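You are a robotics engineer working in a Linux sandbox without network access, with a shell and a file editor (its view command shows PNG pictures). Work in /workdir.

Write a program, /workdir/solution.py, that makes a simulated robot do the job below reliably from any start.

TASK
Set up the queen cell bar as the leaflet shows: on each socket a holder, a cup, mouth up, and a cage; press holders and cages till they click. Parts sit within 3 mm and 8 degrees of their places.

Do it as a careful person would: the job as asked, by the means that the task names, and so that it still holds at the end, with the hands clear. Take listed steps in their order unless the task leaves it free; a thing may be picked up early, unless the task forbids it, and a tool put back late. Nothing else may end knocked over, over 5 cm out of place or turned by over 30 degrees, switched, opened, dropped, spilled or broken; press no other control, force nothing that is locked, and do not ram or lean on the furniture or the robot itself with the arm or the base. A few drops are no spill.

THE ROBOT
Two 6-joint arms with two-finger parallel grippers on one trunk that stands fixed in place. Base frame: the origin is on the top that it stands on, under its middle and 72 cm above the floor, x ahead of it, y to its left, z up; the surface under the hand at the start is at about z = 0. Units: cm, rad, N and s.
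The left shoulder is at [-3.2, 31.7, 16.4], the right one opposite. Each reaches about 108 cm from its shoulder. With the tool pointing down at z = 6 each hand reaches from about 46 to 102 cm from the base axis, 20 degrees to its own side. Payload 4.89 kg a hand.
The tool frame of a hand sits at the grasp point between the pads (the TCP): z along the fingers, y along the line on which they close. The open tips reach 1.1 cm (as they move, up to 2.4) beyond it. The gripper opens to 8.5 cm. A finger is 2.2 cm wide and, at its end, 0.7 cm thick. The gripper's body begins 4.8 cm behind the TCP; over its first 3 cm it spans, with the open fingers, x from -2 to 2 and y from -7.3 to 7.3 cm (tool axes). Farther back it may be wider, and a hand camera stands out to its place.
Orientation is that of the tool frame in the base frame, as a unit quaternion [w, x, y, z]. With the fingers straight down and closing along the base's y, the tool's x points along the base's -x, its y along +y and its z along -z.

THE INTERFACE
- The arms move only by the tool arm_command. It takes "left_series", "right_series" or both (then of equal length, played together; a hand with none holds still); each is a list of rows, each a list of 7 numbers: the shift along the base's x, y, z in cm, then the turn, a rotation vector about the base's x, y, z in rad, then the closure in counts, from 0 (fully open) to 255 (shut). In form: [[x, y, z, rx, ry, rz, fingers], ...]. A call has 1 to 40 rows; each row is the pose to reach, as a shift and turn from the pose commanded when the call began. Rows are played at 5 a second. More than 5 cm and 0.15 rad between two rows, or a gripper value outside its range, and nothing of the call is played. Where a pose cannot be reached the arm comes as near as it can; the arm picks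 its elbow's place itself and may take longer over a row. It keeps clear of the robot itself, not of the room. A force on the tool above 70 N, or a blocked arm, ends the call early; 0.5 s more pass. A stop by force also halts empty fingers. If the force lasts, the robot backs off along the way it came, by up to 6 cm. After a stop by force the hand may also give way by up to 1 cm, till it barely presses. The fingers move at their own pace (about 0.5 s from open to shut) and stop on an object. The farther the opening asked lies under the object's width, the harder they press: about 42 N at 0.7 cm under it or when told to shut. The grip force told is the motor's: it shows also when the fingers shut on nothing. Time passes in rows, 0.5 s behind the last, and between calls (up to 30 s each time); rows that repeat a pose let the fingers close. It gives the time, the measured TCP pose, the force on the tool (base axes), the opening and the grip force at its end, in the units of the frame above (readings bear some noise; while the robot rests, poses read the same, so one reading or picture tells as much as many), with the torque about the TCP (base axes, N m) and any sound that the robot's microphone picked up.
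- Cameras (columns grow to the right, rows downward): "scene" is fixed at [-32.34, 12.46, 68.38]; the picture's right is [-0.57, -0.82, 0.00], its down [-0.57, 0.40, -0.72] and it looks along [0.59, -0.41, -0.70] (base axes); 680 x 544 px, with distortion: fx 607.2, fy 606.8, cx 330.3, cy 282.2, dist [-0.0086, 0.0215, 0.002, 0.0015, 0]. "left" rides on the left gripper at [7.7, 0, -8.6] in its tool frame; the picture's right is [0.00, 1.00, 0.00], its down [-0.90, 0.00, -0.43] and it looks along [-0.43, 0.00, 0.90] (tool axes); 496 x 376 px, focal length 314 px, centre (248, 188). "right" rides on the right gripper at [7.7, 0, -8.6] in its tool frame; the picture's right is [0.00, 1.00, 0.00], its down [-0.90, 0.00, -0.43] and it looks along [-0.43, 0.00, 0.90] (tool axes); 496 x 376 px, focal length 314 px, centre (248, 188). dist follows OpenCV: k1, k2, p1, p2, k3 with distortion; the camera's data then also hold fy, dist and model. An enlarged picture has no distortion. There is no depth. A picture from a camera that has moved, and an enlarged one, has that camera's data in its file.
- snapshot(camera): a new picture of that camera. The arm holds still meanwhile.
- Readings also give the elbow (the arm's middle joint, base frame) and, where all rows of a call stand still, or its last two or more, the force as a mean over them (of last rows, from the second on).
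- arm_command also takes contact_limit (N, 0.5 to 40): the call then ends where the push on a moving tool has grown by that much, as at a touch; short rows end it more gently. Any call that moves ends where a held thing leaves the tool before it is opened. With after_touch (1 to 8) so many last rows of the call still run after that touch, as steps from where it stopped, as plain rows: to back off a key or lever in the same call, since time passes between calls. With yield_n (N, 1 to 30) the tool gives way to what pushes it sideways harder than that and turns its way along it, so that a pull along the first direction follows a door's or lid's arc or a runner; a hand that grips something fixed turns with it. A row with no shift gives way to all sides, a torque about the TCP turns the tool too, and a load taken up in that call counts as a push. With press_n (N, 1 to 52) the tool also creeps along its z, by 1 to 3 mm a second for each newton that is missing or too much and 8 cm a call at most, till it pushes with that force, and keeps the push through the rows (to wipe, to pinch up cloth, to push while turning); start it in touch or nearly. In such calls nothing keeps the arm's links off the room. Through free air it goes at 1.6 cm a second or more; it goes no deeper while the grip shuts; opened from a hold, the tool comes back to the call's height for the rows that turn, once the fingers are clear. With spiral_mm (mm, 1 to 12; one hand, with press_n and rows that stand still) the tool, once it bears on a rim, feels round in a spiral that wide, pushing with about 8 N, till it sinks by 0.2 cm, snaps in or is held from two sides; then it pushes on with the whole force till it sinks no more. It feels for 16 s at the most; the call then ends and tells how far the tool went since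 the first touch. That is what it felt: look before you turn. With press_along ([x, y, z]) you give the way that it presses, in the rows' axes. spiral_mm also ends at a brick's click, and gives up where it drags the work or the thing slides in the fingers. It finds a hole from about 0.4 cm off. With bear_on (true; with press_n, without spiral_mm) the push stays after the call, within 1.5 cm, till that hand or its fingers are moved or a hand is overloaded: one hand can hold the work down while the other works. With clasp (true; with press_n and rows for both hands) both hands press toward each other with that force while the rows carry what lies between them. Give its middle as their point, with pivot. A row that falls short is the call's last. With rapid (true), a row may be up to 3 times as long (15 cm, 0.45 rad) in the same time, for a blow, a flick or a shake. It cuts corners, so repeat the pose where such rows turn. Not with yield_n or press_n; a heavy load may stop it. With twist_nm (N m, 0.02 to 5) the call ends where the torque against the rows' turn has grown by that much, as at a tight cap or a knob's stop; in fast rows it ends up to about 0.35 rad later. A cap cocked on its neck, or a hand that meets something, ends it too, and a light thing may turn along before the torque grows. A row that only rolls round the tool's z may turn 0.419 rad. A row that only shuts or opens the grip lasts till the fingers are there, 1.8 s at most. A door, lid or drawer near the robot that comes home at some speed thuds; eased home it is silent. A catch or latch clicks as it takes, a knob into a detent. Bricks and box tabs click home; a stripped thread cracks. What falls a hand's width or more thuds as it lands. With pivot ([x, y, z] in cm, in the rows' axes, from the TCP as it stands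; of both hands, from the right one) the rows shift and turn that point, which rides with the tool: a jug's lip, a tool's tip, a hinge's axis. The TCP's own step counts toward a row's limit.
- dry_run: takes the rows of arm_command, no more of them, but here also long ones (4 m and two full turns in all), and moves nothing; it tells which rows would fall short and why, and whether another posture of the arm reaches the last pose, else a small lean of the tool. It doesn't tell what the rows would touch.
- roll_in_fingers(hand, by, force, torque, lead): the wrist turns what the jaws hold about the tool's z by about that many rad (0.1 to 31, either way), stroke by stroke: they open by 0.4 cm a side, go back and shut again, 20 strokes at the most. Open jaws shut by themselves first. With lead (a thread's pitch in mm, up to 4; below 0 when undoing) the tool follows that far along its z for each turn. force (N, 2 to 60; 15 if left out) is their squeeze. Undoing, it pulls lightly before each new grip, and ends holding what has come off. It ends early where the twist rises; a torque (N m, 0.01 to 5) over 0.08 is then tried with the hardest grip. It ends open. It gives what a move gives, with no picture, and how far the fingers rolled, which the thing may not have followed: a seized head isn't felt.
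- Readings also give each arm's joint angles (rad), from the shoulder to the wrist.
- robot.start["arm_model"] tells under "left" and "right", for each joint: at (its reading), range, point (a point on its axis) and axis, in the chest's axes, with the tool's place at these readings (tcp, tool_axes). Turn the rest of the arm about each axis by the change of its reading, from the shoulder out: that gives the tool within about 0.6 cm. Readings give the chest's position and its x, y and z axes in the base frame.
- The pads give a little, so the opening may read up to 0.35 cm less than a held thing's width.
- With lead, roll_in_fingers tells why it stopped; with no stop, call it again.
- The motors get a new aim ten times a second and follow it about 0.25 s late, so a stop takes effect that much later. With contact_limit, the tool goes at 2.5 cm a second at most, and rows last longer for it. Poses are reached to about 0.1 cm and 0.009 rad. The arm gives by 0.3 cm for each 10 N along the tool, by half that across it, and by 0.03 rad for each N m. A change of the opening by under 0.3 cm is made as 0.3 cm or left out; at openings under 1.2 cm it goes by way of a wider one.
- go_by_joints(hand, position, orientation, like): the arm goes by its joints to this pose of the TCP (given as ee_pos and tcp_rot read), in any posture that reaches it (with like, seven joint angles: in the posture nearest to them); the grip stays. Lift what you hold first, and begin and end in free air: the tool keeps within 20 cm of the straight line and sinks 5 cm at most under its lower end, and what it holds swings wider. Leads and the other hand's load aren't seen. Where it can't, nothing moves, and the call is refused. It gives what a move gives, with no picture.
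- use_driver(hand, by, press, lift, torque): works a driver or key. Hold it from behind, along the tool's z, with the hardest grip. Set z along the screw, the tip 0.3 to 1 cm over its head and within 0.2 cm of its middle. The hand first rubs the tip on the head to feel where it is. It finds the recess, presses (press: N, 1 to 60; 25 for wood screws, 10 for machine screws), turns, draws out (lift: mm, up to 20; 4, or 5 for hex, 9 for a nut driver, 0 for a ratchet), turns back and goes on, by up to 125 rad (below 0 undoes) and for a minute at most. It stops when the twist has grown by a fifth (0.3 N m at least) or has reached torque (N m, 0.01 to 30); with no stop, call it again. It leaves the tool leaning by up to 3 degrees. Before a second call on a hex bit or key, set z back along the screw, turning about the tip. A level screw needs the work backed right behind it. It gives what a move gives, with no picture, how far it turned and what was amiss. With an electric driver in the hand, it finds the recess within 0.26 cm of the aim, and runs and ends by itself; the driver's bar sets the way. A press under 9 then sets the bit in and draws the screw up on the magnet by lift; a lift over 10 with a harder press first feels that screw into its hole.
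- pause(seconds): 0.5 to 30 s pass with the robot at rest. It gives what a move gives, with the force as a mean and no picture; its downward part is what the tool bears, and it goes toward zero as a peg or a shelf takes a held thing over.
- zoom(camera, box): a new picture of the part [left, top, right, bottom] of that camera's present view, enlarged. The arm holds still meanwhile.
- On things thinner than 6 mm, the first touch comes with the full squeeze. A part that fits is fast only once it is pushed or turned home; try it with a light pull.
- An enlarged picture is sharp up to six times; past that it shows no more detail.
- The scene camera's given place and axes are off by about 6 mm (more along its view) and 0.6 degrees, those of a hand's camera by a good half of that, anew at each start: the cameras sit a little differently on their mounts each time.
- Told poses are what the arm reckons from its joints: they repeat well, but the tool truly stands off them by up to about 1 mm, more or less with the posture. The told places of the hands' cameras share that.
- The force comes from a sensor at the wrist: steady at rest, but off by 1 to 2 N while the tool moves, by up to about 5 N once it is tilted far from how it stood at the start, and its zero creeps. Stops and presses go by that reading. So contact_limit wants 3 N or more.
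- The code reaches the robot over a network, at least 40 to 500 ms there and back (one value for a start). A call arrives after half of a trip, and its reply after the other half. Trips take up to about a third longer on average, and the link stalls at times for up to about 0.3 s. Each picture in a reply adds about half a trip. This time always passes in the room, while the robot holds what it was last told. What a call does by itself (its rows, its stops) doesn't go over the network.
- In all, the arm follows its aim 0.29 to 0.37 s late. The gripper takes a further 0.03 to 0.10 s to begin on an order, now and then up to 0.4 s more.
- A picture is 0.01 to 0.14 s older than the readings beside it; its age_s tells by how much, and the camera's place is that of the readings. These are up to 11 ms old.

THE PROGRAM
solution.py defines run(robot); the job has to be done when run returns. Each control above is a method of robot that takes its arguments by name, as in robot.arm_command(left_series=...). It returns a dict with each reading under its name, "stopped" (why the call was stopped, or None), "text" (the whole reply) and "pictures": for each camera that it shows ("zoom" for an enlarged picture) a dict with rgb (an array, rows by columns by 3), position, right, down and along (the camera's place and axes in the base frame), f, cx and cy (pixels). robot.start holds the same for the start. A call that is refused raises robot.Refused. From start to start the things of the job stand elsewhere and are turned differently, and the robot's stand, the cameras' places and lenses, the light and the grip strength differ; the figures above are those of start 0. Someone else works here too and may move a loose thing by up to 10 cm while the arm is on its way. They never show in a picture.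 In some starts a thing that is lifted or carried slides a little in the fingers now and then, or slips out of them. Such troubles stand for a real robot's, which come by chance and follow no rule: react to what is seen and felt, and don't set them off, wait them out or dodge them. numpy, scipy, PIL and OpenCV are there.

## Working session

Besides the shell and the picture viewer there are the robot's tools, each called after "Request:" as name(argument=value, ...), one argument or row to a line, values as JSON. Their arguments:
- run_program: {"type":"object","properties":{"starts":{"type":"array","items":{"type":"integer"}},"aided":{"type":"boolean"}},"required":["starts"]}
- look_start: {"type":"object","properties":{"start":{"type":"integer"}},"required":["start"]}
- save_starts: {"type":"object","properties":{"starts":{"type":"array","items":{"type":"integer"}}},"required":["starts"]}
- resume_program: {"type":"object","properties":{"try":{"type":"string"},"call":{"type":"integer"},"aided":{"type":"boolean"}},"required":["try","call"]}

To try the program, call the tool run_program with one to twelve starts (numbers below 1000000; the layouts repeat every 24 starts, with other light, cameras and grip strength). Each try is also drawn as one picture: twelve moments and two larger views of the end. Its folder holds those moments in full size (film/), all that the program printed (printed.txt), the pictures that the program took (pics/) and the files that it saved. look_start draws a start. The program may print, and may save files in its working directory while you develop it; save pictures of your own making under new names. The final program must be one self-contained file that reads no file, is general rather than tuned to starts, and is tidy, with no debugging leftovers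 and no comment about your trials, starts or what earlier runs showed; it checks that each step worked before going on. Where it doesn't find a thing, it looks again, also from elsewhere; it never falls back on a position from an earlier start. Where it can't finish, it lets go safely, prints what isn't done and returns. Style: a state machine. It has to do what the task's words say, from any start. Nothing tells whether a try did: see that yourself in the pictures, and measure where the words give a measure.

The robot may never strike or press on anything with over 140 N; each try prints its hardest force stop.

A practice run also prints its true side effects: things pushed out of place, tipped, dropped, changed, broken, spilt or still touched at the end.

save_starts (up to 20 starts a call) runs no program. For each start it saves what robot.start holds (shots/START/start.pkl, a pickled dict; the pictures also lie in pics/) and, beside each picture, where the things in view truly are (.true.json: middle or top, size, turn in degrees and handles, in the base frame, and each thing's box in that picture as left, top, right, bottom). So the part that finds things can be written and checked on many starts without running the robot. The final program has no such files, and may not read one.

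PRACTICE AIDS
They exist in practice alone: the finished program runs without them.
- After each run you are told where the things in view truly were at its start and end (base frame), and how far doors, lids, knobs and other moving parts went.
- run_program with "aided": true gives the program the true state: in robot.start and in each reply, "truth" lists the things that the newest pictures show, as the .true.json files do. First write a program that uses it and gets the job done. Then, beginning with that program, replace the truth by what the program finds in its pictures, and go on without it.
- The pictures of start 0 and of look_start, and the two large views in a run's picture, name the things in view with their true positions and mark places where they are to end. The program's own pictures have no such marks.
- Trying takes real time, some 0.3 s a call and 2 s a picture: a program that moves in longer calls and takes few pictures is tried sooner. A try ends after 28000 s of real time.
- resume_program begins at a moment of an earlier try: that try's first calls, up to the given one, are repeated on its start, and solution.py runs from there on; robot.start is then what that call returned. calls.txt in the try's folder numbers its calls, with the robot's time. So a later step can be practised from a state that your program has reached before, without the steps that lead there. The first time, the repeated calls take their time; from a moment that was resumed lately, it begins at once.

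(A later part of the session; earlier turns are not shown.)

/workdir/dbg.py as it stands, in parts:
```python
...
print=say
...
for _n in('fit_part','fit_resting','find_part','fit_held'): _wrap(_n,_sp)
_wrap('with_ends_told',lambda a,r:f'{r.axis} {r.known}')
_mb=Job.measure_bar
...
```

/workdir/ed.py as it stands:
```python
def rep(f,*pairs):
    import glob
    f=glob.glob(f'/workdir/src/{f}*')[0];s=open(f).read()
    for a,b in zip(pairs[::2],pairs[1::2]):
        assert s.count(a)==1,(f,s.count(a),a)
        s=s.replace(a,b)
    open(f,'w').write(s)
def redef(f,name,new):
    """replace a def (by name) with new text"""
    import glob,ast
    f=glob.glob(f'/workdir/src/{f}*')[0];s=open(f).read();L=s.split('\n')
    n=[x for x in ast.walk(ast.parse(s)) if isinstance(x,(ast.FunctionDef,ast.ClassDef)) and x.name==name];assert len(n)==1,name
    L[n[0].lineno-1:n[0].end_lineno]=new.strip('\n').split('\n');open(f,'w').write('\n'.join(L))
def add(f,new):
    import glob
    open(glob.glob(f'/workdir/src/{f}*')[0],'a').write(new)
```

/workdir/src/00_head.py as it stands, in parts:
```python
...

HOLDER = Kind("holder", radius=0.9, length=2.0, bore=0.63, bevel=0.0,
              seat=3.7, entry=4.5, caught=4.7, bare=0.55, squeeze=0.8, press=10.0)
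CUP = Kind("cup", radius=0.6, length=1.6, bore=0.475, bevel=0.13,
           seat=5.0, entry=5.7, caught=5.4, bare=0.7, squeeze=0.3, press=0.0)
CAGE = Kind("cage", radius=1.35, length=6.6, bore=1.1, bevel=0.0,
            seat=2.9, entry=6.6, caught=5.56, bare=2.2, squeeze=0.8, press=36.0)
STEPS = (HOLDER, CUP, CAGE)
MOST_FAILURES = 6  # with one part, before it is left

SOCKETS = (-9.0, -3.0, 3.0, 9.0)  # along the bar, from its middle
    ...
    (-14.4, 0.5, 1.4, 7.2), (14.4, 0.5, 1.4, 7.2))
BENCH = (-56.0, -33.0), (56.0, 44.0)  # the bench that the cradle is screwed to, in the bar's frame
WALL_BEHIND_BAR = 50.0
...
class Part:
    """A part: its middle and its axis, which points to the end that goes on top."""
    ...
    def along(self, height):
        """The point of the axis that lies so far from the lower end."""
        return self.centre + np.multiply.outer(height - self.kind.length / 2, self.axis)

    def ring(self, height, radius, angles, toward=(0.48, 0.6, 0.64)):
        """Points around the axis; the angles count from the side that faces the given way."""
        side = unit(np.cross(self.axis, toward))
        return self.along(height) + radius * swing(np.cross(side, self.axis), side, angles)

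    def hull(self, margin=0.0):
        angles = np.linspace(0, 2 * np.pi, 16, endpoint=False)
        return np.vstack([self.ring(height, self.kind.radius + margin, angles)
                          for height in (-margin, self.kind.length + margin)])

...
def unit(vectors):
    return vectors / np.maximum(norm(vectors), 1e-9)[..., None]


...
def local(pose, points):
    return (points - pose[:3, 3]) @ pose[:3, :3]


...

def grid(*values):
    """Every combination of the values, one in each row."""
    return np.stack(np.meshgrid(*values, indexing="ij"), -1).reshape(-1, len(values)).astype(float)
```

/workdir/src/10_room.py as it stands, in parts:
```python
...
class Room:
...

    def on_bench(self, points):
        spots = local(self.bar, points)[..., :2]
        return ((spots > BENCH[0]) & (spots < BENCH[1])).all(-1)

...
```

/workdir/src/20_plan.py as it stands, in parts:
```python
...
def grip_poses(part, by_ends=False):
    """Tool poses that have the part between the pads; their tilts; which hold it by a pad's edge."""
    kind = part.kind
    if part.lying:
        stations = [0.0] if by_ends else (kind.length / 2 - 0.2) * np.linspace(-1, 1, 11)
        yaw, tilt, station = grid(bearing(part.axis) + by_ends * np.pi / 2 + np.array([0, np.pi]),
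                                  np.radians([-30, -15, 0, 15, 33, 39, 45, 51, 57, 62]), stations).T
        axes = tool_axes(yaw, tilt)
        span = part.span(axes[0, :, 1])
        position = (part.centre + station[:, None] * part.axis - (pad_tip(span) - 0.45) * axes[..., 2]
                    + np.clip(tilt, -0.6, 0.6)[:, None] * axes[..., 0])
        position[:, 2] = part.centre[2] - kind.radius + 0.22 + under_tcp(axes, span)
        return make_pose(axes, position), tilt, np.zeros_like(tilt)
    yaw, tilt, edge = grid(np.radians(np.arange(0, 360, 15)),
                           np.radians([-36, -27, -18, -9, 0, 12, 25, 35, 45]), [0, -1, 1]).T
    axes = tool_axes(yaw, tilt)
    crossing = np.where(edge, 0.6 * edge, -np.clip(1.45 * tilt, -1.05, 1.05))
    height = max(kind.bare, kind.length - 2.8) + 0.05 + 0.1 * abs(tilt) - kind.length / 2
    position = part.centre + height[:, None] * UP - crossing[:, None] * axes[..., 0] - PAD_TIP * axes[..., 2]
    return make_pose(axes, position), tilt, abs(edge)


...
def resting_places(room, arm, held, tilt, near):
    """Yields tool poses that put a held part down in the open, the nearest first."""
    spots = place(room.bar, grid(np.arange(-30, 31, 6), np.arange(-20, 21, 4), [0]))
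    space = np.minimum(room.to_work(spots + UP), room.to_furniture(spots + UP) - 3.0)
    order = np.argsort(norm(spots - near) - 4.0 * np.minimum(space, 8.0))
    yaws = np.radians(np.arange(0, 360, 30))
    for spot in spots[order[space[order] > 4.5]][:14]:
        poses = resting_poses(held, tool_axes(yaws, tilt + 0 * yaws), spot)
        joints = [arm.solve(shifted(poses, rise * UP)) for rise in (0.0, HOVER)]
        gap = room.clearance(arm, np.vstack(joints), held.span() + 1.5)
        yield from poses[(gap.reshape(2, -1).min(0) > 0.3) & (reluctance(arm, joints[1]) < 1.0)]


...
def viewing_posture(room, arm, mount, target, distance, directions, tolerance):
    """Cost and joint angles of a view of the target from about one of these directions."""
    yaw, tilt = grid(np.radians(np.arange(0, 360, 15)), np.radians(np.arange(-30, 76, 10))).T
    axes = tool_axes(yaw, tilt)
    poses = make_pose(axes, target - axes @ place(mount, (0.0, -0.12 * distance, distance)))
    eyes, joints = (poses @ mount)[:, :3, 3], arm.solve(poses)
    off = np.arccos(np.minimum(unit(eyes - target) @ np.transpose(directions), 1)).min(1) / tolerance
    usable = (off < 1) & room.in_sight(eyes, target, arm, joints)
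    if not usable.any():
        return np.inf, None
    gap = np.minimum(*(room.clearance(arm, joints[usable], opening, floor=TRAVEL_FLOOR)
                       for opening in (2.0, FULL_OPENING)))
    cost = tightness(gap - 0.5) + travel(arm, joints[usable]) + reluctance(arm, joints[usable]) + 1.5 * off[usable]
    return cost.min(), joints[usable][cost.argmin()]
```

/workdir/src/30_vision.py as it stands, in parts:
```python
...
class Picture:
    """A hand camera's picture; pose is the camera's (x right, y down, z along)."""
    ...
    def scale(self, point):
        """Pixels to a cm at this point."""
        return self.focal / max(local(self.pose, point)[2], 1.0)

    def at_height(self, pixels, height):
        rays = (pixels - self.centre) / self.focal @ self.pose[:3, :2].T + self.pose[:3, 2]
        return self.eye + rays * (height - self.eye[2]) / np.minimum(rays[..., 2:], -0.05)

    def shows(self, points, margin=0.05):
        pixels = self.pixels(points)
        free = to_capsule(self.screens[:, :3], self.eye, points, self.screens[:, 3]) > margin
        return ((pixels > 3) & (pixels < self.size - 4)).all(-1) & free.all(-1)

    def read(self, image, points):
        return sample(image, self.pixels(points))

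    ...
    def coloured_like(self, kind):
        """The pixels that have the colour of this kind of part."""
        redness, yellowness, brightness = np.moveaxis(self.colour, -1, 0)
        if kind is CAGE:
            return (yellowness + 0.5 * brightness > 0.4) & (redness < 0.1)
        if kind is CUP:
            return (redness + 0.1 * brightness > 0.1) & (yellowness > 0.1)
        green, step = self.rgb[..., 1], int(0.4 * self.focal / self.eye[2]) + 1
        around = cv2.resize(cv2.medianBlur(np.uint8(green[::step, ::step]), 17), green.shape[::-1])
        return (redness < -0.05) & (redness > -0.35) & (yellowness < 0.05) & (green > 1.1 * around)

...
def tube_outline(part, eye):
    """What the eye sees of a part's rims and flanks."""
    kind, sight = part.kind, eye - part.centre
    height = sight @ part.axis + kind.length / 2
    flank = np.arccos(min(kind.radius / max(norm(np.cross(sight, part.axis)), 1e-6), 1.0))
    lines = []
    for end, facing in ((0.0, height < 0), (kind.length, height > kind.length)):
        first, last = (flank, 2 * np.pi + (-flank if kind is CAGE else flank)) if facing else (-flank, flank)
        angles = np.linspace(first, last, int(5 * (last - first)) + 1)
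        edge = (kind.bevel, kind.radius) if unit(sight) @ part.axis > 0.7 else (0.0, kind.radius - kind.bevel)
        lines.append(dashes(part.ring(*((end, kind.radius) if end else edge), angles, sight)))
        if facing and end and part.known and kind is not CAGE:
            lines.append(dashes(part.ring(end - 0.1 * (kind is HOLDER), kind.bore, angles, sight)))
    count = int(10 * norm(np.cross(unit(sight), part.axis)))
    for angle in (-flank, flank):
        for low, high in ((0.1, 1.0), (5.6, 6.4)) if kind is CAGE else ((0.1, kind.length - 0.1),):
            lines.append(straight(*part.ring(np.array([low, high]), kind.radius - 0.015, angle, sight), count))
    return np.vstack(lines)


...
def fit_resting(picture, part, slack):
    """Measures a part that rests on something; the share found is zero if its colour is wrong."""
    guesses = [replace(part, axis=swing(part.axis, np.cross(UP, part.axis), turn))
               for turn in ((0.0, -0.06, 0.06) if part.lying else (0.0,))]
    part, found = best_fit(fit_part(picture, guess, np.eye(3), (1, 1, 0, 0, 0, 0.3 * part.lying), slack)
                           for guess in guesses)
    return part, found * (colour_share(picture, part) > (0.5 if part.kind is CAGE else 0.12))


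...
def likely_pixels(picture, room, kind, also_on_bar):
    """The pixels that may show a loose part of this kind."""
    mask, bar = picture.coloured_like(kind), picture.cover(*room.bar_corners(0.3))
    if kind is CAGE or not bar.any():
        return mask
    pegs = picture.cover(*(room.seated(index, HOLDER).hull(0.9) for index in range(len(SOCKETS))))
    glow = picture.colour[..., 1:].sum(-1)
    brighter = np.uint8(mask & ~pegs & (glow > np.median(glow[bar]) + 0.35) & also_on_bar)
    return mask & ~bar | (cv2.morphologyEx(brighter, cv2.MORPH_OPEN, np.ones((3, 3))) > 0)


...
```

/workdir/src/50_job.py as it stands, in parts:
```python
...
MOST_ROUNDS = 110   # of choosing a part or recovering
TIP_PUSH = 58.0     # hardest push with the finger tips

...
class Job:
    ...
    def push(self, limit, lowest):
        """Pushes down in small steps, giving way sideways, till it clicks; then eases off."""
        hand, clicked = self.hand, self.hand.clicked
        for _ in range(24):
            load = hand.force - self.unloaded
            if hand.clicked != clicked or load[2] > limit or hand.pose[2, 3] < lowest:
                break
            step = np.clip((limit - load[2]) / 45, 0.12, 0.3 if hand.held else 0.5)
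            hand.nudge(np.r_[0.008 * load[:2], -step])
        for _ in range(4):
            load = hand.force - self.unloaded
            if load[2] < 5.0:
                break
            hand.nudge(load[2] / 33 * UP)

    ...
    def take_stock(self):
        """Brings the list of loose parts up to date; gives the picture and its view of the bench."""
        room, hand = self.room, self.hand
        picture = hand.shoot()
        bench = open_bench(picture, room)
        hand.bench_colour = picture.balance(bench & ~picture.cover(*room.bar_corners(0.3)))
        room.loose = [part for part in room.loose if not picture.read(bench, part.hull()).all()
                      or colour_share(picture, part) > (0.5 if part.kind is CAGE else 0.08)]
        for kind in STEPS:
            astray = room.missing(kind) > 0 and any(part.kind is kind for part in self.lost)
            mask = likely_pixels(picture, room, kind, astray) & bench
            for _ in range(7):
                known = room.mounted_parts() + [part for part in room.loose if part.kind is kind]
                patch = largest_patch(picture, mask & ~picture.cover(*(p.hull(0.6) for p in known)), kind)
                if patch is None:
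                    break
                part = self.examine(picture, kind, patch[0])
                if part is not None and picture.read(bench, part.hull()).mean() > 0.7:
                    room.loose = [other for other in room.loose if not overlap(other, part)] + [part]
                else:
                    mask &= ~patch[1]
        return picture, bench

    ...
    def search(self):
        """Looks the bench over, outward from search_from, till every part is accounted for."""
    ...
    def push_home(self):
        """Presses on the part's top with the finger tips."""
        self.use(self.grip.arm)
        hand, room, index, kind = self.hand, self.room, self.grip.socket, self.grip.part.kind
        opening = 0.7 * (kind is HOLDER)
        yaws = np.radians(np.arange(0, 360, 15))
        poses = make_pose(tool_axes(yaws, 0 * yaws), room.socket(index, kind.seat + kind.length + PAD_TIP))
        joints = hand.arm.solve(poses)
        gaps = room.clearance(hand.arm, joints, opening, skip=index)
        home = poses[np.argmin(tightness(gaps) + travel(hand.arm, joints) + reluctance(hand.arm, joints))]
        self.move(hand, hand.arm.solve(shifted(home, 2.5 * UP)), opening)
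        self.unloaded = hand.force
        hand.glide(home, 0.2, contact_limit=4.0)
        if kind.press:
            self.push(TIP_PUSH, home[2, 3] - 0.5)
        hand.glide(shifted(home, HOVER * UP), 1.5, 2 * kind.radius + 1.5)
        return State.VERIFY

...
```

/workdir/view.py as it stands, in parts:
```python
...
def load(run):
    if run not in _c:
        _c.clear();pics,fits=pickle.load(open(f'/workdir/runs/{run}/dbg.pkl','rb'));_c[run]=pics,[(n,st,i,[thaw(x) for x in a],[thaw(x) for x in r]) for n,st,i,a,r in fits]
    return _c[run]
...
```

```bash
cd /workdir && cat dev.py ex/off.py ex/g1.py ex/g3.py sm.py seg.sh view.py; ls runs | tail -30; ls shots | head -50; df -h . | tail -1
```

```text
import json,pickle,glob,time,sys
SRC=''.join(open(f).read() for f in sorted(glob.glob('/workdir/src/*.py')))
exec(compile(SRC,'src','exec'))
np.set_printoptions(precision=2,suppress=True,linewidth=170)
KN={'cup holder':HOLDER,'cell cup':CUP,'cell cage':CAGE}
BARS={10:(23.5,0,-90),18:(23.5,-15,-90),20:(28.5,-5,-90)}
def truth(s):
    th={}
    for c in ['scene','left','right']:
        for t in json.load(open(f'/workdir/shots/{s%24}/pics/000_{c}.true.json'))['things']: th[(t['name'],tuple(t['centre']))]=t
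    return list(th.values())
def true_room(s):
    st=pickle.load(open(f'/workdir/shots/{s%24}/start.pkl','rb'))
    room=Room([Arm('left',st),Arm('right',st)]);b=BARS.get(s%24)
    for t in truth(s):
        y=np.radians(t['yaw'])
        if t['name'] in KN: room.loose.append(Part(KN[t['name']],np.array(t['centre'])*[1,1,1.35/1.4 if t['tilt'] else 1],level(y) if t['tilt'] else UP,True))
        if t['name']=='queen cell bar': b=(*t['centre'][:2],t['yaw'])
        if 'leaflet' in t['name']: room.leaflet=flat_pose(*t['centre'][:2],y)@flat_pose(0,-9.65,0)
    room.bar=flat_pose(b[0],b[1],np.radians(b[2]));room.bulky=[(place(room.bar,[50,37,0]),10,17)]
    return room
_rng=np.random.default_rng();_oo=Job.over_socket;_off=[np.zeros(3)];_oin=Job.insert
def _over(s,h): return shifted(_oo(s,h),_off[0])
def _ins(s):
    k=s.grip.part.kind
    if not s.attempts:
        _off[0]=level(_rng.uniform(0,6.28))*{HOLDER:.2,CUP:.27,CAGE:.36}[k];say('  OFFSET',_off[0]);s.hand.glide(s.over_socket(k.entry+OVER_SOCKET))
    r=_oin(s);_off[0]=np.zeros(3);return r
Job.over_socket=_over;Job.insert=_ins
exec(open('/workdir/view.py').read().split("if __name__")[0])
D=[]
for run in sorted(sum([glob.glob(f'runs/{p}_*/dbg.pkl') for p in sys.argv[1:]],[])):
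    run=run.split('/')[1];pics,fits=load(run)
    for n,st,i,a,r in fits:
        if n in('fit_resting','find_part') or n=='fit_part' and st in('verify','review'):
            q=r[0];f=r[1]
            if f==0 and q.kind is CAGE: f=fit_part(pic(run,i),q,np.eye(3),(1,1,0,0,0,.3),.1)[1]
            if f>(.8 if n=='find_part' else .57): D.append((run,i,st,pics[i],q.kind.name,q.centre,q.axis,f))
pickle.dump(D,open('/tmp/good.pkl','wb'));print(len(D))
exec(open('/workdir/view.py').read().split("if __name__")[0])
D=pickle.load(open('/tmp/good.pkl','rb'));O={}
def bore_radius(picture,part):
    radii=np.arange(.4,1.0,.005);out=[]
    for side in(-1,1):
        angles=side*np.pi/2+np.linspace(-.3,.3,13)
        pts=np.array([part.ring(part.kind.length-.13*(r<.75),r,angles,picture.eye-part.centre) for r in radii])
        g=np.gradient(picture.read(picture.colour[...,2],pts).mean(1))
        m=radii<.655;out.append((radii[m][abs(g[m]).argmax()],radii[radii>.83][abs(g[radii>.83]).argmax()],abs(g[m]).max()))
    out=np.array(out);return *out.mean(0)[:2],out[:,2].min(),np.ptp(out[:,0])
for run,i,st,pd,k,c,ax,f in D:
    if k!='holder': continue
    p=Picture(*pd);q=Part(HOLDER,c,ax*np.sign((p.eye-c)@ax));cs=unit(p.eye-c)@q.axis
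    if cs<.5: continue
    r=bore_radius(p,q);O.setdefault(st,[]).append(r)
    if r[0]<.578 or r[0]>.62: print(run,i,st,np.round(r,3).tolist(),round(p.scale(c)),round(cs,2))
np.set_printoptions(precision=3)
for st,v in O.items(): print(st,len(v),np.percentile(v,[2,50,98],0).T.tolist())
import re,sys,glob
AB={'APPROACH':'A','PICK':'p','ALIGN':'a','INSERT':'i','RELEASE':'r','VERIFY':'v','PUSH_HOME':'h','INSPECT':'?','SEARCH':'S','REVIEW':'R','PUT_DOWN':'D','LET_GO':'L','RECOVER':'!','FINISH':'F'}
for pat in sys.argv[1:]:
  for f in sorted(glob.glob(f'/workdir/runs/{pat}*/out.txt'),key=lambda f:int(re.findall(r'start(\d+)',f)[0])):
    G=[['',0,'']];end='';t=0;n=0;last=''
    for l in open(f):
        m=re.match(r'([A-Z_]+) t=(\d+) #(\d+)',l)
        if m:
            if last=='SEARCH' and int(m[3])>n: G[-1][2]+=str(int(m[3])-n)
            t=m[2];n=int(m[3]);last=m[1]
            if m[1]=='APPROACH':
                k=re.search(r'(left|right) (\w+)\[(.*?)\]',l);xy=k[3].split();G.append([{'holder':'H','cup':'c','cage':'G'}[k[2]],f'#{m[3]}{k[1][0]}({float(xy[0]):.0f},{float(xy[1]):.0f})',''])
            else: G[-1][2]+=AB.get(m[1],'')
        elif l.startswith('Socket'): end+='+' if 'complete' in l else '-'
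        elif l.startswith('real'): end+=' '+l.strip()
        elif re.match(r'[A-Z]',l): G[-1][2]+='W' if 'no clear way' in l and 'interrupted' in l else 'w' if 'no clear way' in l else f'<{l.strip()[:50]}>'
    o=[]
    for k,w,s in G:
        nom={'H':'pairvhv','c':'pairv','G':'pairv','':''}[k]
        o.append(k+s[len(nom):] if s.startswith(nom) and not s[len(nom):].startswith('h') else k+'~'+s[3:] if s.startswith('pDL') else f'[{k}{w}{s}]')
    print(f.split('/')[3],' '.join(o),end,f't{t} #{n}')
seg () 
{ 
    awk -v a="$2" -v b="$3" '{ if (match($0,/^ +[#p][0-9]+/)) {n=substr($1,2)+0}; if (n>=a && n<=b) print }' runs/$1/out.txt | sed -E "s/ +/ /g; s/.?'stops so far[^}]*}//; s/ err\[[^]]*\]//; s/\[ /[/g; s/ \]/]/g" | grep -v '^CHOOSE' | cut -c1-${4:-200}
}
exec(open('/workdir/ex/d.py').read())
KK={k.name:k for k in STEPS}
def thaw(x): return Part(KK[x[1]],*x[2:]) if isinstance(x,tuple) and x and isinstance(x[0],str) and x[0]=='part' else KK[x[1]] if isinstance(x,tuple) and x and isinstance(x[0],str) and x[0]=='kind' else x
_c={}
def load(run):
    if run not in _c:
        _c.clear();pics,fits=pickle.load(open(f'/workdir/runs/{run}/dbg.pkl','rb'));_c[run]=pics,[(n,st,i,[thaw(x) for x in a],[thaw(x) for x in r]) for n,st,i,a,r in fits]
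    return _c[run]
def pic(run,i): return Picture(*load(run)[0][i])
def label(im,t):
    im=np.ascontiguousarray(im);cv2.putText(im,t,(4,20),0,.65,(0,0,0),4);cv2.putText(im,t,(4,20),0,.65,(0,255,255),1);return im
def shown(run,i):
    i=min(load(run)[0],key=lambda k:abs(k-i));p=pic(run,i);im=np.ascontiguousarray(load(run)[0][i][0]['rgb']).copy();F=[f for f in load(run)[1] if f[2]==i];t=f'{run[9:]}:{i}'
    P=[f for f in F if f[0] in('fit_part','fit_resting','find_part','fit_held','fit_seated') and f[4][0] is not None]
    if P:
        f=max(P,key=lambda f:f[4][1]);draw(p,tube_outline(f[4][0],p.eye),im);t+=f' {f[1]} {f[4][1]:.2f}'
    for f in F:
        if f[0]=='bar':
            L=place(f[4][0],bar_outline(f[4][0],p));draw(p,L[p.shows(L.mean(1))],im)
    return label(im,t)
if __name__=='__main__':
    ims=[];cols=int(sys.argv[1]);w=int(sys.argv[2])
    for a in sys.argv[3:]:
        if '_' in a: run=a
        else: ims.append(shown(run,int(a)))
    sheet(ims,cols,size=(w,w*376//496))
010_start3
011_start13
011_start14
011_start15
011_start16
011_start17
011_start18
011_start19
011_start2
012_start15
012_start2
012_start3
013_start0
013_start1
013_start14
013_start20
013_start23
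013_start3
013_start4
013_start5
013_start6
013_start7
013_start8
013_start9
014_start20
014_start3
014_start4
014_start6
014_start7
014_start9
0
1
10
11
12
13
14
15
16
17
18
19
2
20
21
22
23
3
4
5
6
7
8
9
/dev/vda        252G  8.3G   73G  11% /
```

```bash
cd /workdir && python3 sm.py 013 014; cat ex/d.py
```

```text
013_start0 S41 H H H HRS c [c#190l(15,-24)p!] [c#197l(37,-17)paiairv] c [c#237l(15,-23)S] cRS?? G G G GRSF ++++ real 779 cpu 86 t567 #365
013_start1 S114 H H H HRS [c#251r(37,1)p!S10?] c c c [c#320r(38,0)paiaiDL?S10?S10?S10?S10?] cRS????S8? G G<CRASH Traceback (most recent call last):><TypeError: 'module' object is not callable. Did yo>  real 928 cpu 137 t690 #487
013_start3 S28 H H H HRS c c c cRS??? G [G#255r(50,-47)S7?] G G<CRASH Traceback (most recent call last):><TypeError: 'module' object is not callable. Did yo>  real 622 cpu 63 t462 #311
013_start4 S41 H H H HRS c c c cRS?S12??S9?S17?S7??? G G<CRASH Traceback (most recent call last):><TypeError: 'module' object is not callable. Did yo>  real 737 cpu 87 t528 #353
013_start5 S24 H H H HRS c c c cRS???? G G G GRSF ++++ real 759 cpu 69 t595 #333
013_start6 S26 H H [H#92r(34,30)W!] [H#92r(25,33)W!] [H#92r(34,30)W!] [H#92r(25,33)W!] [H#92r(34,30)W!] [H#92r(25,33)W!] [H#92r(34,30)W!] [H#92r(25,33)W!] [H#92r(34,30)W!] [H#92r(25,33)W!] [H#92r(34,30)W!] [H#92r(25,33)W!Sw71Sww72Sww79] c [c#329l(43,13)pairvhv??Sww74?] G GFW!FW!FW!FW!FW!FW!FW!FW!FW!FW!FW!FW!FW!FW!FW!FW!FW!FW!FW!FW!FW!FW!FW!FW!FW!FW!FW!FW!FW!FW!FW!FW!FW!FW!FW!FW!FW!FW!FW!FW!FW!FW!FW! ++-- real 1416 cpu 508 t1011 #473
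013_start7 S19 [H#31l(42,20)S5] [H#40l(18,15)S4] H [H#75l(10,-2)S3] H H HRS [c#173l(38,8)paiaiDL] [c#196l(35,29)paiaiDL] c c [c#249l(41,12)paiaiDL] [c#272l(41,24)paiaiDL] [c#295l(41,18)paiaiDL] [c#318l(41,6)paiaiDL] [c#341l(41,6)S?] [c#347l(43,2)paiaiDL?S5?S5?S99] cS96S74???? G G GF +++- real 1482 cpu 205 t1426 #746
013_start8 S29 [H#40l(35,-15)S3] [H#47l(1,-26)S4] H H H HRS c [c#212l(7,-10)paDL] c c [c#259l(31,-10)S?] cRS??? G G<CRASH Traceback (most recent call last):><TypeError: 'module' object is not callable. Did yo>  real 798 cpu 99 t595 #337
013_start9 S24 [H#35l(39,-22)S6] [H#44l(12,8)S3] H H H [H#139l(39,-22)S7] HRS c c c cRS???? G G<CRASH Traceback (most recent call last):><TypeError: 'module' object is not callable. Did yo>  real 709 cpu 84 t510 #305
013_start14 S17 [H#28l(22,-26)paDL] [H#45l(21,-5)S] H H [H#110l(7,-4)paDL] H HRS c c c cRS???? G G G<CRASH Traceback (most recent call last):><TypeError: 'module' object is not callable. Did yo>  real 816 cpu 90 t601 #347
013_start20 Swwwwwwwww83 H [H#123r(18,10)W!] [H#123r(10,29)W!] [H#123r(18,10)W!] [H#123r(10,29)W!] [H#123r(18,10)W!] [H#123r(10,29)W!] [H#123r(18,10)W!] [H#123r(10,29)W!] [H#123r(18,10)W!] [H#123r(10,29)W!] [H#123r(18,10)W!] [H#123r(10,29)W!Swwwwww89Swwwwwwwwww<A view was given up: the arm fell short>107] c???? GFW!FW!FW!FW!FW!FW!FW!FW!FW!FW!FW!FW!FW!FW!FW!FW!FW!FW!FW!FW!FW!FW!FW!FW!FW!FW!FW!FW!FW!FW!FW!FW!FW!FW!FW!FW!FW!FW!FW!FW!FW!FW!FW!FW! -+-- real 1416 cpu 624 t771 #364
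013_start23 S25 [H#36l(32,-16)pa<ALIGN was interrupted: stopped in row 8 (left hand>!rvS4] H H H HRS c c c cRS???? G G<CRASH Traceback (most recent call last):><TypeError: 'module' object is not callable. Did yo>  real 654 cpu 75 t466 #304
014_start3 S19 H H H HRS c c c cRS???? G G G G~ GRSF ++++ real 734 cpu 80 t584 #364
014_start4 S26 [H#37l(11,-26)pairvhvhv] H H HRS [c#179l(27,-12)S] c c c cRS???? G G G~ [G#329r(40,-52)S20?] [G#356r(40,-52)S16?S70] G~ GS6? [G#494r(40,-52)S23?] [G#524r(40,-52)S23?] [G#554r(40,-52)S70S<A view was given up: the arm fell short><A view was given up: the arm fell short>56S<CAPPED>]  real 1495 cpu 241 t1293 #684
014_start6 S20 H H H HRS c c c cRS???? G G [G#277l(19,-12)pS4?] G G~ GRSF ++++ real 797 cpu 88 t698 #358
014_start7 S19 H H [H#88l(4,15)S74] HS90S83 c c c???? G G GF +++- real 1001 cpu 139 t1051 #496
014_start9 S18 H H H [H#123l(10,-6)pairvhvhvRS] c c c cRS???? G G G~ G G~ G~ GRSF ++++ real 858 cpu 100 t718 #392
014_start20 S23 [H#35l(33,24)paDL] H H H [H#143l(40,13)S3?] [H#152l(41,13)pairvhvhvhv] c [c#237l(37,0)pairvhvhvhv] c???? G [G#316l(14,-15)paiairvF] +-+- real 708 cpu 88 t601 #344
exec(open('/workdir/dev.py').read())
import os
def logs(ss=range(24)):
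    for s in ss:
        f=sorted(glob.glob(f'/workdir/runs/0[01][089]_start{s}/log.pkl'))
        if f: yield (s,*pickle.load(open(f[0],'rb')))
def tparts(tr): return [Part(KN[t['name']],np.array(t['centre'])*[1,1,1.35/1.4 if t['tilt'] else 1],level(np.radians(t['yaw'])) if t['tilt'] else UP,True) for t in tr if t['name'] in KN]
def sheet(ims,cols,f='v/a.png',size=None):
    ims=[np.clip(i,0,255).astype(np.uint8) for i in ims]
    if size: ims=[cv2.resize(i,size,interpolation=cv2.INTER_AREA) for i in ims]
    while len(ims)%cols: ims.append(ims[0]*0)
    cv2.imwrite(f,np.vstack([np.hstack(ims[i:i+cols]) for i in range(0,len(ims),cols)])[:,:,::-1])
def draw(p,lines,im=None,col=(0,255,255)):
    im=np.ascontiguousarray(p.rgb.astype(np.uint8)) if im is None else im
    for q in p.pixels(lines.mean(1) if lines.ndim==3 else lines): 
        if abs(q).max()<2000: cv2.circle(im,tuple(np.round(q*16).astype(int)),18,col,-1,cv2.LINE_AA,4)
    return im
def screens(tool,w):
    b=hand_balls(w);b=b[b[:,2]>-7];return np.column_stack([place(tool,b[:,:3]),b[:,3]])
def calib(log,n):
    L=[l for l in log if l[0]=='pad' and l[1]==n];tm=L[0][3];ps=[Picture(l[2],tm) for l in L]
    pose,f=find_pads(ps,np.eye(4))
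    return tm,np.linalg.inv(pose)@tm,pose,f,ps
def overview(log):
    C={n:calib(log,n) for n in('left','right')};P=[];col={}
    for tag,n,d,q in log[::-1]:
        if tag=='pad': continue
        tool=camera_pose(d)@np.linalg.inv(C[n][0])
        col.setdefault(n,np.median(Picture(d,tool).colour[:200].reshape(-1,3),0))
        P.insert(0,Picture(d,tool@C[n][1],screens(tool,8.5),col[n]));P[0].q=q
    return C,P

def cached():
    if not os.path.exists('/tmp/ov.pkl'): pickle.dump([(s,overview(log)[1],tr) for s,log,tr in logs()],open('/tmp/ov.pkl','wb'))
    return pickle.load(open('/tmp/ov.pkl','rb'))
```

```bash
cd /workdir && python3 - <<'E'
from ed import *
rep('30','return (yellowness + 0.5 * brightness > 0.4) & (redness < 0.1)','return (yellowness + 0.5 * brightness > 0.27) & (redness < 0.1)',
 '(0.5 if part.kind is CAGE else 0.12))','(0.35 if part.kind is CAGE else 0.12))',
'''    if kind is CAGE or not bar.any():
        return mask
''','''    if kind is CAGE:
        rows, columns = np.nonzero(mask)
        mask[mask] = room.on_bench(picture.at_height(np.column_stack([columns, rows]), 0.0), BENCH_BORDER)
    if kind is CAGE or not bar.any():
        return mask
''')
rep('50','(0.5 if part.kind is CAGE else 0.08)]','(0.35 if part.kind is CAGE else 0.08)]')
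rep('00','BENCH = (-56.0, -33.0), (56.0, 44.0)  # the bench that the cradle is screwed to, in the bar\'s frame','BENCH = (-66.0, -38.0), (66.0, 50.0)  # the bench that the cradle is screwed to, in the bar\'s frame\nBENCH_BORDER = 3.5                    # which is as yellow as a cage')
rep('10','''    def on_bench(self, points):
        spots = local(self.bar, points)[..., :2]
        return ((spots > BENCH[0]) & (spots < BENCH[1])).all(-1)''','''    def on_bench(self, points, margin=0.0):
        spots = local(self.bar, points)[..., :2]
        return ((spots - margin > BENCH[0]) & (spots + margin < BENCH[1])).all(-1)''')
E
export OMP_NUM_THREADS=1; ls -la /tmp/good.pkl; python3 view.py 4 330 014_start20 152 176 190 205 014_start3 36 37 50 58
```

```text
-rw-r--r-- 1 agent agent 764975147 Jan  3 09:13 /tmp/good.pkl
```

View /workdir/v/a.png

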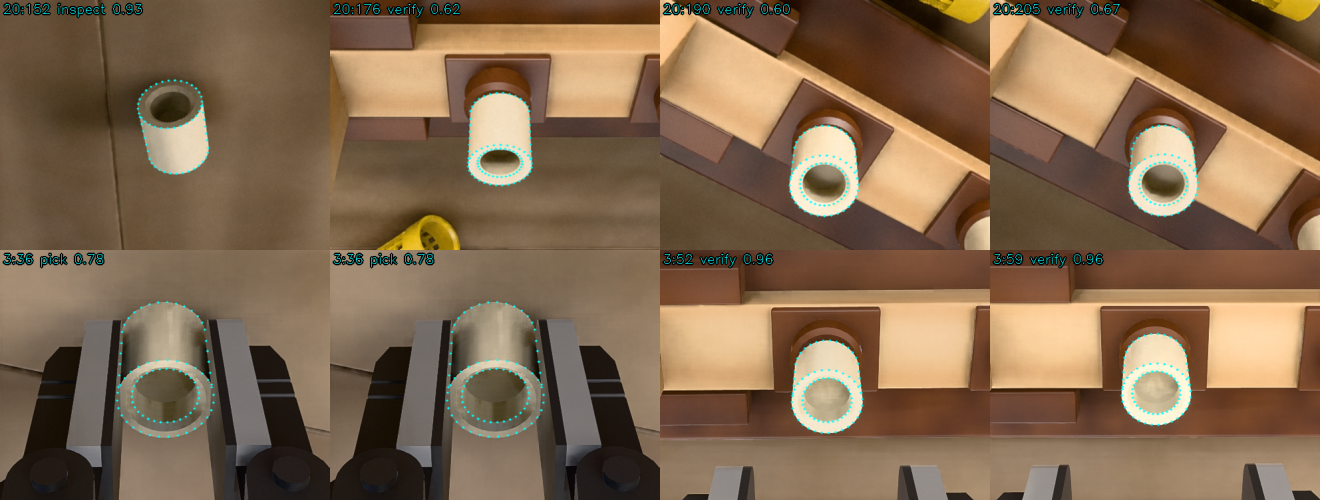

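```bash
cd /workdir && export OMP_NUM_THREADS=1; cat > ex/g4.py <<'E'
exec(open('/workdir/view.py').read().split("if __name__")[0])
D=[d for d in pickle.load(open('/tmp/good.pkl','rb')) if d[4]=='holder'];O={}
def bore_seen(picture,part):
    radii=np.arange(.47,.70,.005)
    angles=np.add.outer([-np.pi/2,np.pi/2],np.linspace(-.3,.3,13))
    pts=np.array([part.ring(part.kind.length-.13,r,angles,picture.eye-part.centre) for r in radii])
    g=abs(np.gradient(picture.read(picture.colour[...,2],pts).mean(2),axis=0))
    g[radii>.655]=0
    return radii[g.argmax(0)],g.max(0)
for run,i,st,pd,k,c,ax,f in D:
    p=Picture(*pd);q=Part(HOLDER,c,ax*np.sign((p.eye-c)@ax));cs=unit(p.eye-c)@q.axis
    if cs<.4: continue
    r,g=bore_seen(p,q);under=run=='014_start20' and 144<i<222 and st!='x'
    O.setdefault((st,under),[]).append((r.mean(),np.ptp(r),g.min()*100,p.scale(c)))
    if (r.mean()<.583 or under) and st!='search': print(run,i,st,np.round(r,3).tolist(),g*100,round(p.scale(c)),round(cs,2),round(f,2),'U'*under)
np.set_printoptions(precision=3)
for st,v in O.items(): print(st,len(v),np.round(np.percentile(v,[0,2,50,98],0).T,3).tolist())
E
python3 ex/g4.py
```

```text
013_start3 98 approach [0.57, 0.57] [0.94 2.15] 70 0.84 0.87 
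013_start4 81 verify [0.495, 0.47] [11.51  7.38] 56 0.86 0.95 
014_start20 152 inspect [0.56, 0.57] [5.54 4.14] 52 0.75 0.93 U
014_start20 176 verify [0.56, 0.555] [6.16 7.47] 51 0.67 0.62 U
014_start20 190 verify [0.57, 0.555] [6.85 7.69] 55 0.9 0.6 U
014_start20 205 verify [0.55, 0.555] [6.99 7.91] 55 0.9 0.67 U
014_start20 220 verify [0.55, 0.55] [7.1  7.38] 55 0.91 0.68 U
014_start3 94 approach [0.585, 0.58] [0.96 2.2 ] 53 0.84 0.98 
('search', False) 115 [[0.545, 0.595, 0.608, 0.618], [0.0, 0.0, 0.005, 0.025], [0.187, 0.798, 2.18, 5.15], [37.78, 38.112, 39.562, 43.749]]
('approach', False) 111 [[0.57, 0.598, 0.615, 0.624], [0.0, 0.0, 0.005, 0.02], [0.944, 1.054, 3.351, 9.68], [51.599, 52.537, 72.444, 86.23]]
('verify', False) 188 [[0.482, 0.597, 0.612, 0.62], [0.0, 0.0, 0.005, 0.015], [1.021, 1.162, 2.939, 8.095], [47.158, 52.057, 55.194, 58.727]]
('review', False) 56 [[0.598, 0.605, 0.614, 0.62], [0.0, 0.0, 0.005, 0.025], [0.704, 1.007, 2.844, 7.754], [49.808, 50.02, 51.96, 54.573]]
('inspect', True) 1 [[0.565, 0.565, 0.565, 0.565], [0.01, 0.01, 0.01, 0.01], [4.137, 4.137, 4.137, 4.137], [52.342, 52.342, 52.342, 52.342]]
('verify', True) 4 [[0.55, 0.55, 0.555, 0.562], [0.0, 0.0, 0.005, 0.014], [6.164, 6.205, 6.917, 7.098], [51.492, 51.681, 54.837, 55.292]]
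```

```bash
cd /workdir && grep -n -B4 -A3 -m1 "stops so far\|force" runs/013_start7/out.txt | cut -c1-220 | head -12; grep -h -B3 "snap" runs/014_start{3,9}/out.txt | sed -E "s/ +/ /g; s/ err\[[^]]*\]//" | cut -c1-130 | head -60; ls runs/013_start7; grep -l "70" runs/013_start7/*.txt
```

```text
81-    #69 l n4 at[28.6   8.91 10.57] err[ 0.09 -0.03 -0.05] F[-0.3  0.   0.6] w0.65/0  
82-    #70 l n13 at[28.51  8.95  8.69] err[-0.    0.01  0.57] F[0.5 0.1 1.2] w0.65/0  {'stopped': 'touch'}
83-    #71 l n1 at[28.52  8.92  8.67] err[ 0.   -0.03  0.48] F[-1.7  2.1 14. ] w0.65/0  
84-    #72 l n1 at[28.54  8.92  8.52] err[ 0.03 -0.02  0.35] F[-3.8  3.6 23.3] w0.65/0  
85:    #73 l n1 at[28.5   8.94  8.16] err[-0.01 -0.01  0.14] F[-0.6  0.5  2.1] w0.65/0  {'stopped': 'stopped in row 2 (left hand): the force on the tool passed its limit at 70 N (the readings are from after the stop); th
86-    #74 l n4 at[28.49  8.93 13.15] err[-0.02 -0.01  0.03] F[-0.3  0.3  0.8] w3.33/0  {'stops so far': '1, the hardest at 70 N'}
87-VERIFY t=136 #74 [0, 0, 0, 0] loose 11 
88-    p75 fit_part holder [28.49  8.97  4.7 ] [0.01 0.   1.  ] found 0.96 d[-0.02  0.03  0.  ] 0.4deg
 #53 l n3 at[ 20.85 -15.82 10.64] F[-0.1 0.1 0.5] w0.71/0 
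 #54 l n13 at[ 20.93 -15.93 8.61] F[ 0.3 -0.5 0.8] w0.71/0 {'stopped': 'touch'}
 #55 l n1 at[ 20.91 -15.92 8.6 ] F[ 0.3 0.1 11.2] w0.71/0 
 #56 l n1 at[ 20.91 -15.94 8.17] F[-0.1 0.4 13.8] w0.71/0 {'heard': 'snap'}
--
 #84 l n1 at[ 25.14 -20.12 8.75] F[0.3 0.4 8.7] w0.71/0 
 #85 l n1 at[ 25.11 -20.14 8.6 ] F[-1.4 1.7 16.9] w0.71/0 
 #86 l n1 at[ 25.12 -20.14 8.48] F[-3.1 2.4 24. ] w0.71/1 
 #87 l n1 at[ 25.09 -20.16 8.11] F[-2.2 6. 27.9] w0.77/2 {'heard': 'snap'}
--
 #116 l n1 at[ 29.35 -24.34 8.75] F[-1.5 1.3 8.5] w0.71/1 
 #117 l n1 at[ 29.29 -24.32 8.64] F[-2.2 3.3 15.5] w0.77/2 
 #118 l n1 at[ 29.31 -24.36 8.52] F[-3.1 5.5 23.2] w0.77/2 
 #119 l n1 at[ 29.31 -24.23 8.07] F[-3.7 6.8 25.4] w0.77/2 {'heard': 'snap'}
--
 #147 l n1 at[ 33.61 -28.69 8.85] F[-0.1 -0.4 10. ] w0.77/0 
 #148 l n1 at[ 33.77 -28.69 8.62] F[ 1.8 1.8 15.6] w0.77/0 
 #149 l n1 at[ 33.79 -28.7 8.5 ] F[ 0.6 3.6 21.9] w0.77/1 
 #150 l n1 at[ 33.8 -28.66 8.08] F[ 1.1 1.7 23.6] w0.71/0 {'heard': 'snap'}
--
 #264 r n1 at[ 30.31 -23.78 8.84] F[ 1.7 -1. 2.5] w2.69/41 low[ 29.37 -24.71 3.54] 
 #265 r n1 at[ 30.34 -23.69 8.73] F[0.8 0.1 9.9] w2.69/42 low[ 29.37 -24.61 3.43] 
 #266 r n1 at[ 30.37 -23.63 8.65] F[-0.6 1.3 20.1] w2.69/42 low[ 29.36 -24.54 3.36] 
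 #267 r n1 at[ 30.27 -23.62 8.16] F[ 0.7 3.7 13.1] w2.69/42 low[ 29.3 -24.57 2.86] {'heard': 'snap'}
--
 #293 r n1 at[ 21.38 -14.91 8.83] F[ 2.6 -0.8 16.2] w2.69/42 low[ 20.72 -16.08 3.39] 
 #294 r n1 at[ 21.4 -14.92 8.43] F[ 2.9 0.1 10.2] w2.69/42 low[ 20.71 -16.09 2.99] 
 #295 r n1 at[ 21.42 -14.89 8.4 ] F[ 2.3 -1.1 20.8] w2.69/42 low[ 20.71 -16.09 2.97] 
 #296 r n1 at[ 21.45 -14.87 8.31] F[ 3.7 -0.7 28.2] w2.69/42 low[ 20.74 -16.07 2.88] {'heard': 'snap'}
--
 #318 r n1 at[ 34.63 -27.79 8.28] F[ 0.4 -0.9 9.1] w2.69/42 low[ 33.58 -28.77 3.02] 
 #319 r n1 at[ 34.66 -27.76 8.26] F[-0.5 -1.2 19.7] w2.69/42 low[ 33.58 -28.76 3.01] 
 #320 r n1 at[ 34.68 -27.75 8.23] F[-0.1 -1.1 30.5] w2.69/42 low[ 33.59 -28.77 2.98] 
 #321 r n1 at[ 34.62 -27.72 8.15] F[-2.2 -0.7 32.9] w2.69/42 low[ 33.54 -28.73 2.9 ] {'heard': 'snap'}
--
 #352 r n1 at[ 26.19 -19.48 8.96] F[ 0.9 -0.3 10.1] w2.64/34 low[ 25.15 -20.34 3.41] 
 #353 r n1 at[ 26.13 -19.49 8.59] F[1.2 0.9 7.8] w2.64/33 low[ 25.11 -20.36 3.04] 
 #354 r n1 at[ 26.17 -19.43 8.54] F[ 0.7 -0.5 20.4] w2.64/34 low[ 25.12 -20.34 3. ] 
 #355 r n1 at[ 26.07 -19.37 8.45] F[-2.4 1.4 25.5] w2.64/34 low[ 25.06 -20.28 2.9 ] {'heard': 'snap'}
--
 #53 l n13 at[ 20.88 -15.97 8.7 ] F[-0.1 0.2 1. ] w0.81/0 {'stopped': 'touch'}
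 #54 l n1 at[ 20.89 -15.99 8.68] F[-1.4 2.3 11.7] w0.81/1 
 #55 l n1 at[ 20.91 -16.01 8.48] F[-2.7 0.2 19.4] w0.81/1 
 #56 l n1 at[ 20.92 -16.02 8.13] F[-0.8 2.6 21.3] w0.48/1 {'heard': 'snap'}
--
 #86 l n3 at[ 25.17 -20.22 10.55] F[0.3 0.4 0.3] w0.6/0 
 #87 l n13 at[ 25.16 -20.13 8.37] F[0.2 0.3 0.3] w0.6/0 {'stopped': 'touch'}
 #88 l n1 at[ 25.16 -20.15 8.33] F[-1.2 2.2 10.4] w0.6/1 
 #89 l n1 at[ 25.15 -20.16 8.14] F[-2.5 4.3 15.8] w0.6/1 {'heard': 'snap'}
--
 #116 l n13 at[ 29.46 -24.4 8.84] F[-0.6 -0.3 0.5] w0.72/0 {'stopped': 'touch'}
 #117 l n1 at[ 29.45 -24.45 8.75] F[-2.4 1.5 8.7] w0.75/1 
 #118 l n1 at[ 29.38 -24.39 8.57] F[-4.7 2.3 15.2] w0.81/2 
 #119 l n1 at[ 29.29 -24.4 8.14] F[-2.5 3.3 16.7] w0.81/2 {'heard': 'snap'}
--
 #146 l n13 at[ 33.61 -28.65 8.97] F[-0.2 -0.2 0. ] w0.75/0 {'stopped': 'touch'}
 #147 l n1 at[ 33.6 -28.66 8.95] F[-1.9 1.8 9.3] w0.75/0 
 #148 l n1 at[ 33.73 -28.73 8.51] F[ 2.5 -1.1 10.3] w0.6/0 
 #149 l n1 at[ 33.82 -28.71 8.2 ] F[ 2.3 -0.2 11.5] w0.6/0 {'heard': 'snap'}
--
calls.txt
dbg.pkl
film
film.png
out.txt
pics
printed.txt
solution.py
runs/013_start7/calls.txt
runs/013_start7/out.txt
```

```bash
cd /workdir && python3 - <<'E'
from ed import *
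redef('30','with_ends_told','''
def has_wide_bore(picture, holder):
    """Whether a holder's near end takes a cup, or has the narrower bore for a peg; None if unsure."""
    radii = np.arange(0.52, 0.66, 0.005)
    angles = np.add.outer([-np.pi / 2, np.pi / 2], np.linspace(-0.3, 0.3, 13))
    rims = holder.ring(HOLDER.length - HOLDER_CHAMFER, radii[:, None, None, None], angles,
                       picture.eye - holder.centre)
    slopes = abs(np.gradient(picture.read(picture.colour[..., 2], rims).mean(2), axis=0))
    bores = radii[slopes.argmax(0)]
    if bores.max() < 0.578 and slopes.max(0).min() > 0.02:
        return False
    return True if bores.min() > 0.588 or not holder.lying else None


def is_hollow(picture, part):
    """Whether a part's near end is hollow rather than flat; None if unsure."""
    widest = part.kind.bore + 0.06 * (part.kind is CUP)
    radii, angles = grid(np.linspace(0.2 * part.kind.bore, widest, 8), circle(36)).T
    shades = picture.read(np.log(picture.rgb[..., 0] + 10),
                          part.ring(part.kind.length, radii[:, None], angles))
    slopes = np.column_stack([radii * np.cos(angles), radii * np.sin(angles), np.ones_like(radii)])
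    roughness = np.std(shades - slopes @ np.linalg.lstsq(slopes, shades, rcond=None)[0])
    return None if 0.032 < roughness < 0.048 else roughness > 0.04


def with_ends_told(picture, part):
    """The part with its axis toward its top, if the picture shows which end is near."""
    kind = part.kind
    turned = replace(part, axis=part.axis * np.sign((picture.eye - part.centre) @ part.axis))
    if (unit(picture.eye - turned.along(kind.length)) @ turned.axis < 0.4
            or not picture.shows(turned.ring(kind.length, kind.bore, circle(12))).all()):
        return part
    answer = has_wide_bore(picture, turned) if kind is HOLDER else is_hollow(picture, turned)
    if answer is None:
        return part
    is_top = answer != (kind is CAGE)
    return replace(turned, axis=turned.axis if is_top else -turned.axis, known=True)
''')
rep('00','radius=0.9, length=2.0, bore=0.63','radius=0.9, length=2.0, bore=0.615',
'STEPS = (HOLDER, CUP, CAGE)\n','STEPS = (HOLDER, CUP, CAGE)\nHOLDER_CHAMFER = 0.13\n',
'''def grid(*values):''','''def circle(count):
    return np.linspace(0, 2 * np.pi, count, endpoint=False)


def grid(*values):''',
'''        angles = np.linspace(0, 2 * np.pi, 16, endpoint=False)
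        return np.vstack([self.ring(height, self.kind.radius + margin, angles)''','''        return np.vstack([self.ring(height, self.kind.radius + margin, circle(16))''')
rep('30','end - 0.1 * (kind is HOLDER)','end - HOLDER_CHAMFER * (kind is HOLDER)')
rep('20','grid(np.radians(np.arange(0, 360, 15)),\n','grid(circle(24),\n','yaws = np.radians(np.arange(0, 360, 30))','yaws = circle(12)','grid(np.radians(np.arange(0, 360, 15)), np','grid(circle(24), np')
rep('50','yaws = np.radians(np.arange(0, 360, 15))','yaws = circle(24)',
'step = np.clip((limit - load[2]) / 45, 0.12, 0.3 if hand.held else 0.5)','step = np.clip((limit - load[2]) / 45, 0.12, 0.3)',
'TIP_PUSH = 58.0 ','TIP_PUSH = 52.0 ')
E
grep -h -A1 "fit_part" runs/01[34]_*/out.txt | grep -o "fit_part [a-z]* .*found.*deg" | python3 -c "
import sys,re,numpy as np
D={}
for l in sys.stdin:
    m=re.search(r'fit_part (\w+).*found ([\d.]+) d\[(.*?)\] ([\d.]+)deg',l)
    if float(m[2])>.55: D.setdefault(m[1],[]).append([float(m[2]),*map(float,m[3].split()),float(m[4])])
np.set_printoptions(precision=2,suppress=True,linewidth=200)
for k,v in D.items(): print(k,len(v));print(np.percentile(v,[0,2,10,50,70,90,98,100],0).T)
"
```

```text
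holder 283
[[ 0.57  0.65  0.76  0.93  0.98  1.    1.    1.  ]
 [-0.22 -0.1  -0.02  0.    0.01  0.06  0.12  0.23]
 [-0.19 -0.11 -0.05  0.    0.01  0.05  0.12  0.22]
 [-0.49 -0.09 -0.04  0.1   0.18  0.64  0.96  1.08]
 [ 0.    0.    0.    0.3   0.4   1.    3.79 10.8 ]]
cup 238
[[ 0.57  0.65  0.72  0.85  0.87  0.91  0.94  0.96]
 [-0.44 -0.24 -0.1   0.   -0.    0.08  0.23  0.29]
 [-0.34 -0.14 -0.04 -0.    0.    0.06  0.19  0.25]
 [-0.31 -0.26 -0.18  0.    0.04  0.12  0.19  0.38]
 [ 0.    0.    0.    0.7   1.4   2.3   6.7   9.3 ]]
cage 111
[[ 0.56  0.6   0.64  0.86  0.96  1.    1.    1.  ]
 [-0.12 -0.09 -0.06  0.    0.01  0.03  0.15  0.2 ]
 [-0.13 -0.09 -0.06  0.    0.01  0.04  0.08  0.12]
 [-0.36 -0.12 -0.04  0.    0.02  0.06  0.11  0.11]
 [ 0.    0.    0.    0.7   1.1   1.4   2.06  2.3 ]]
```

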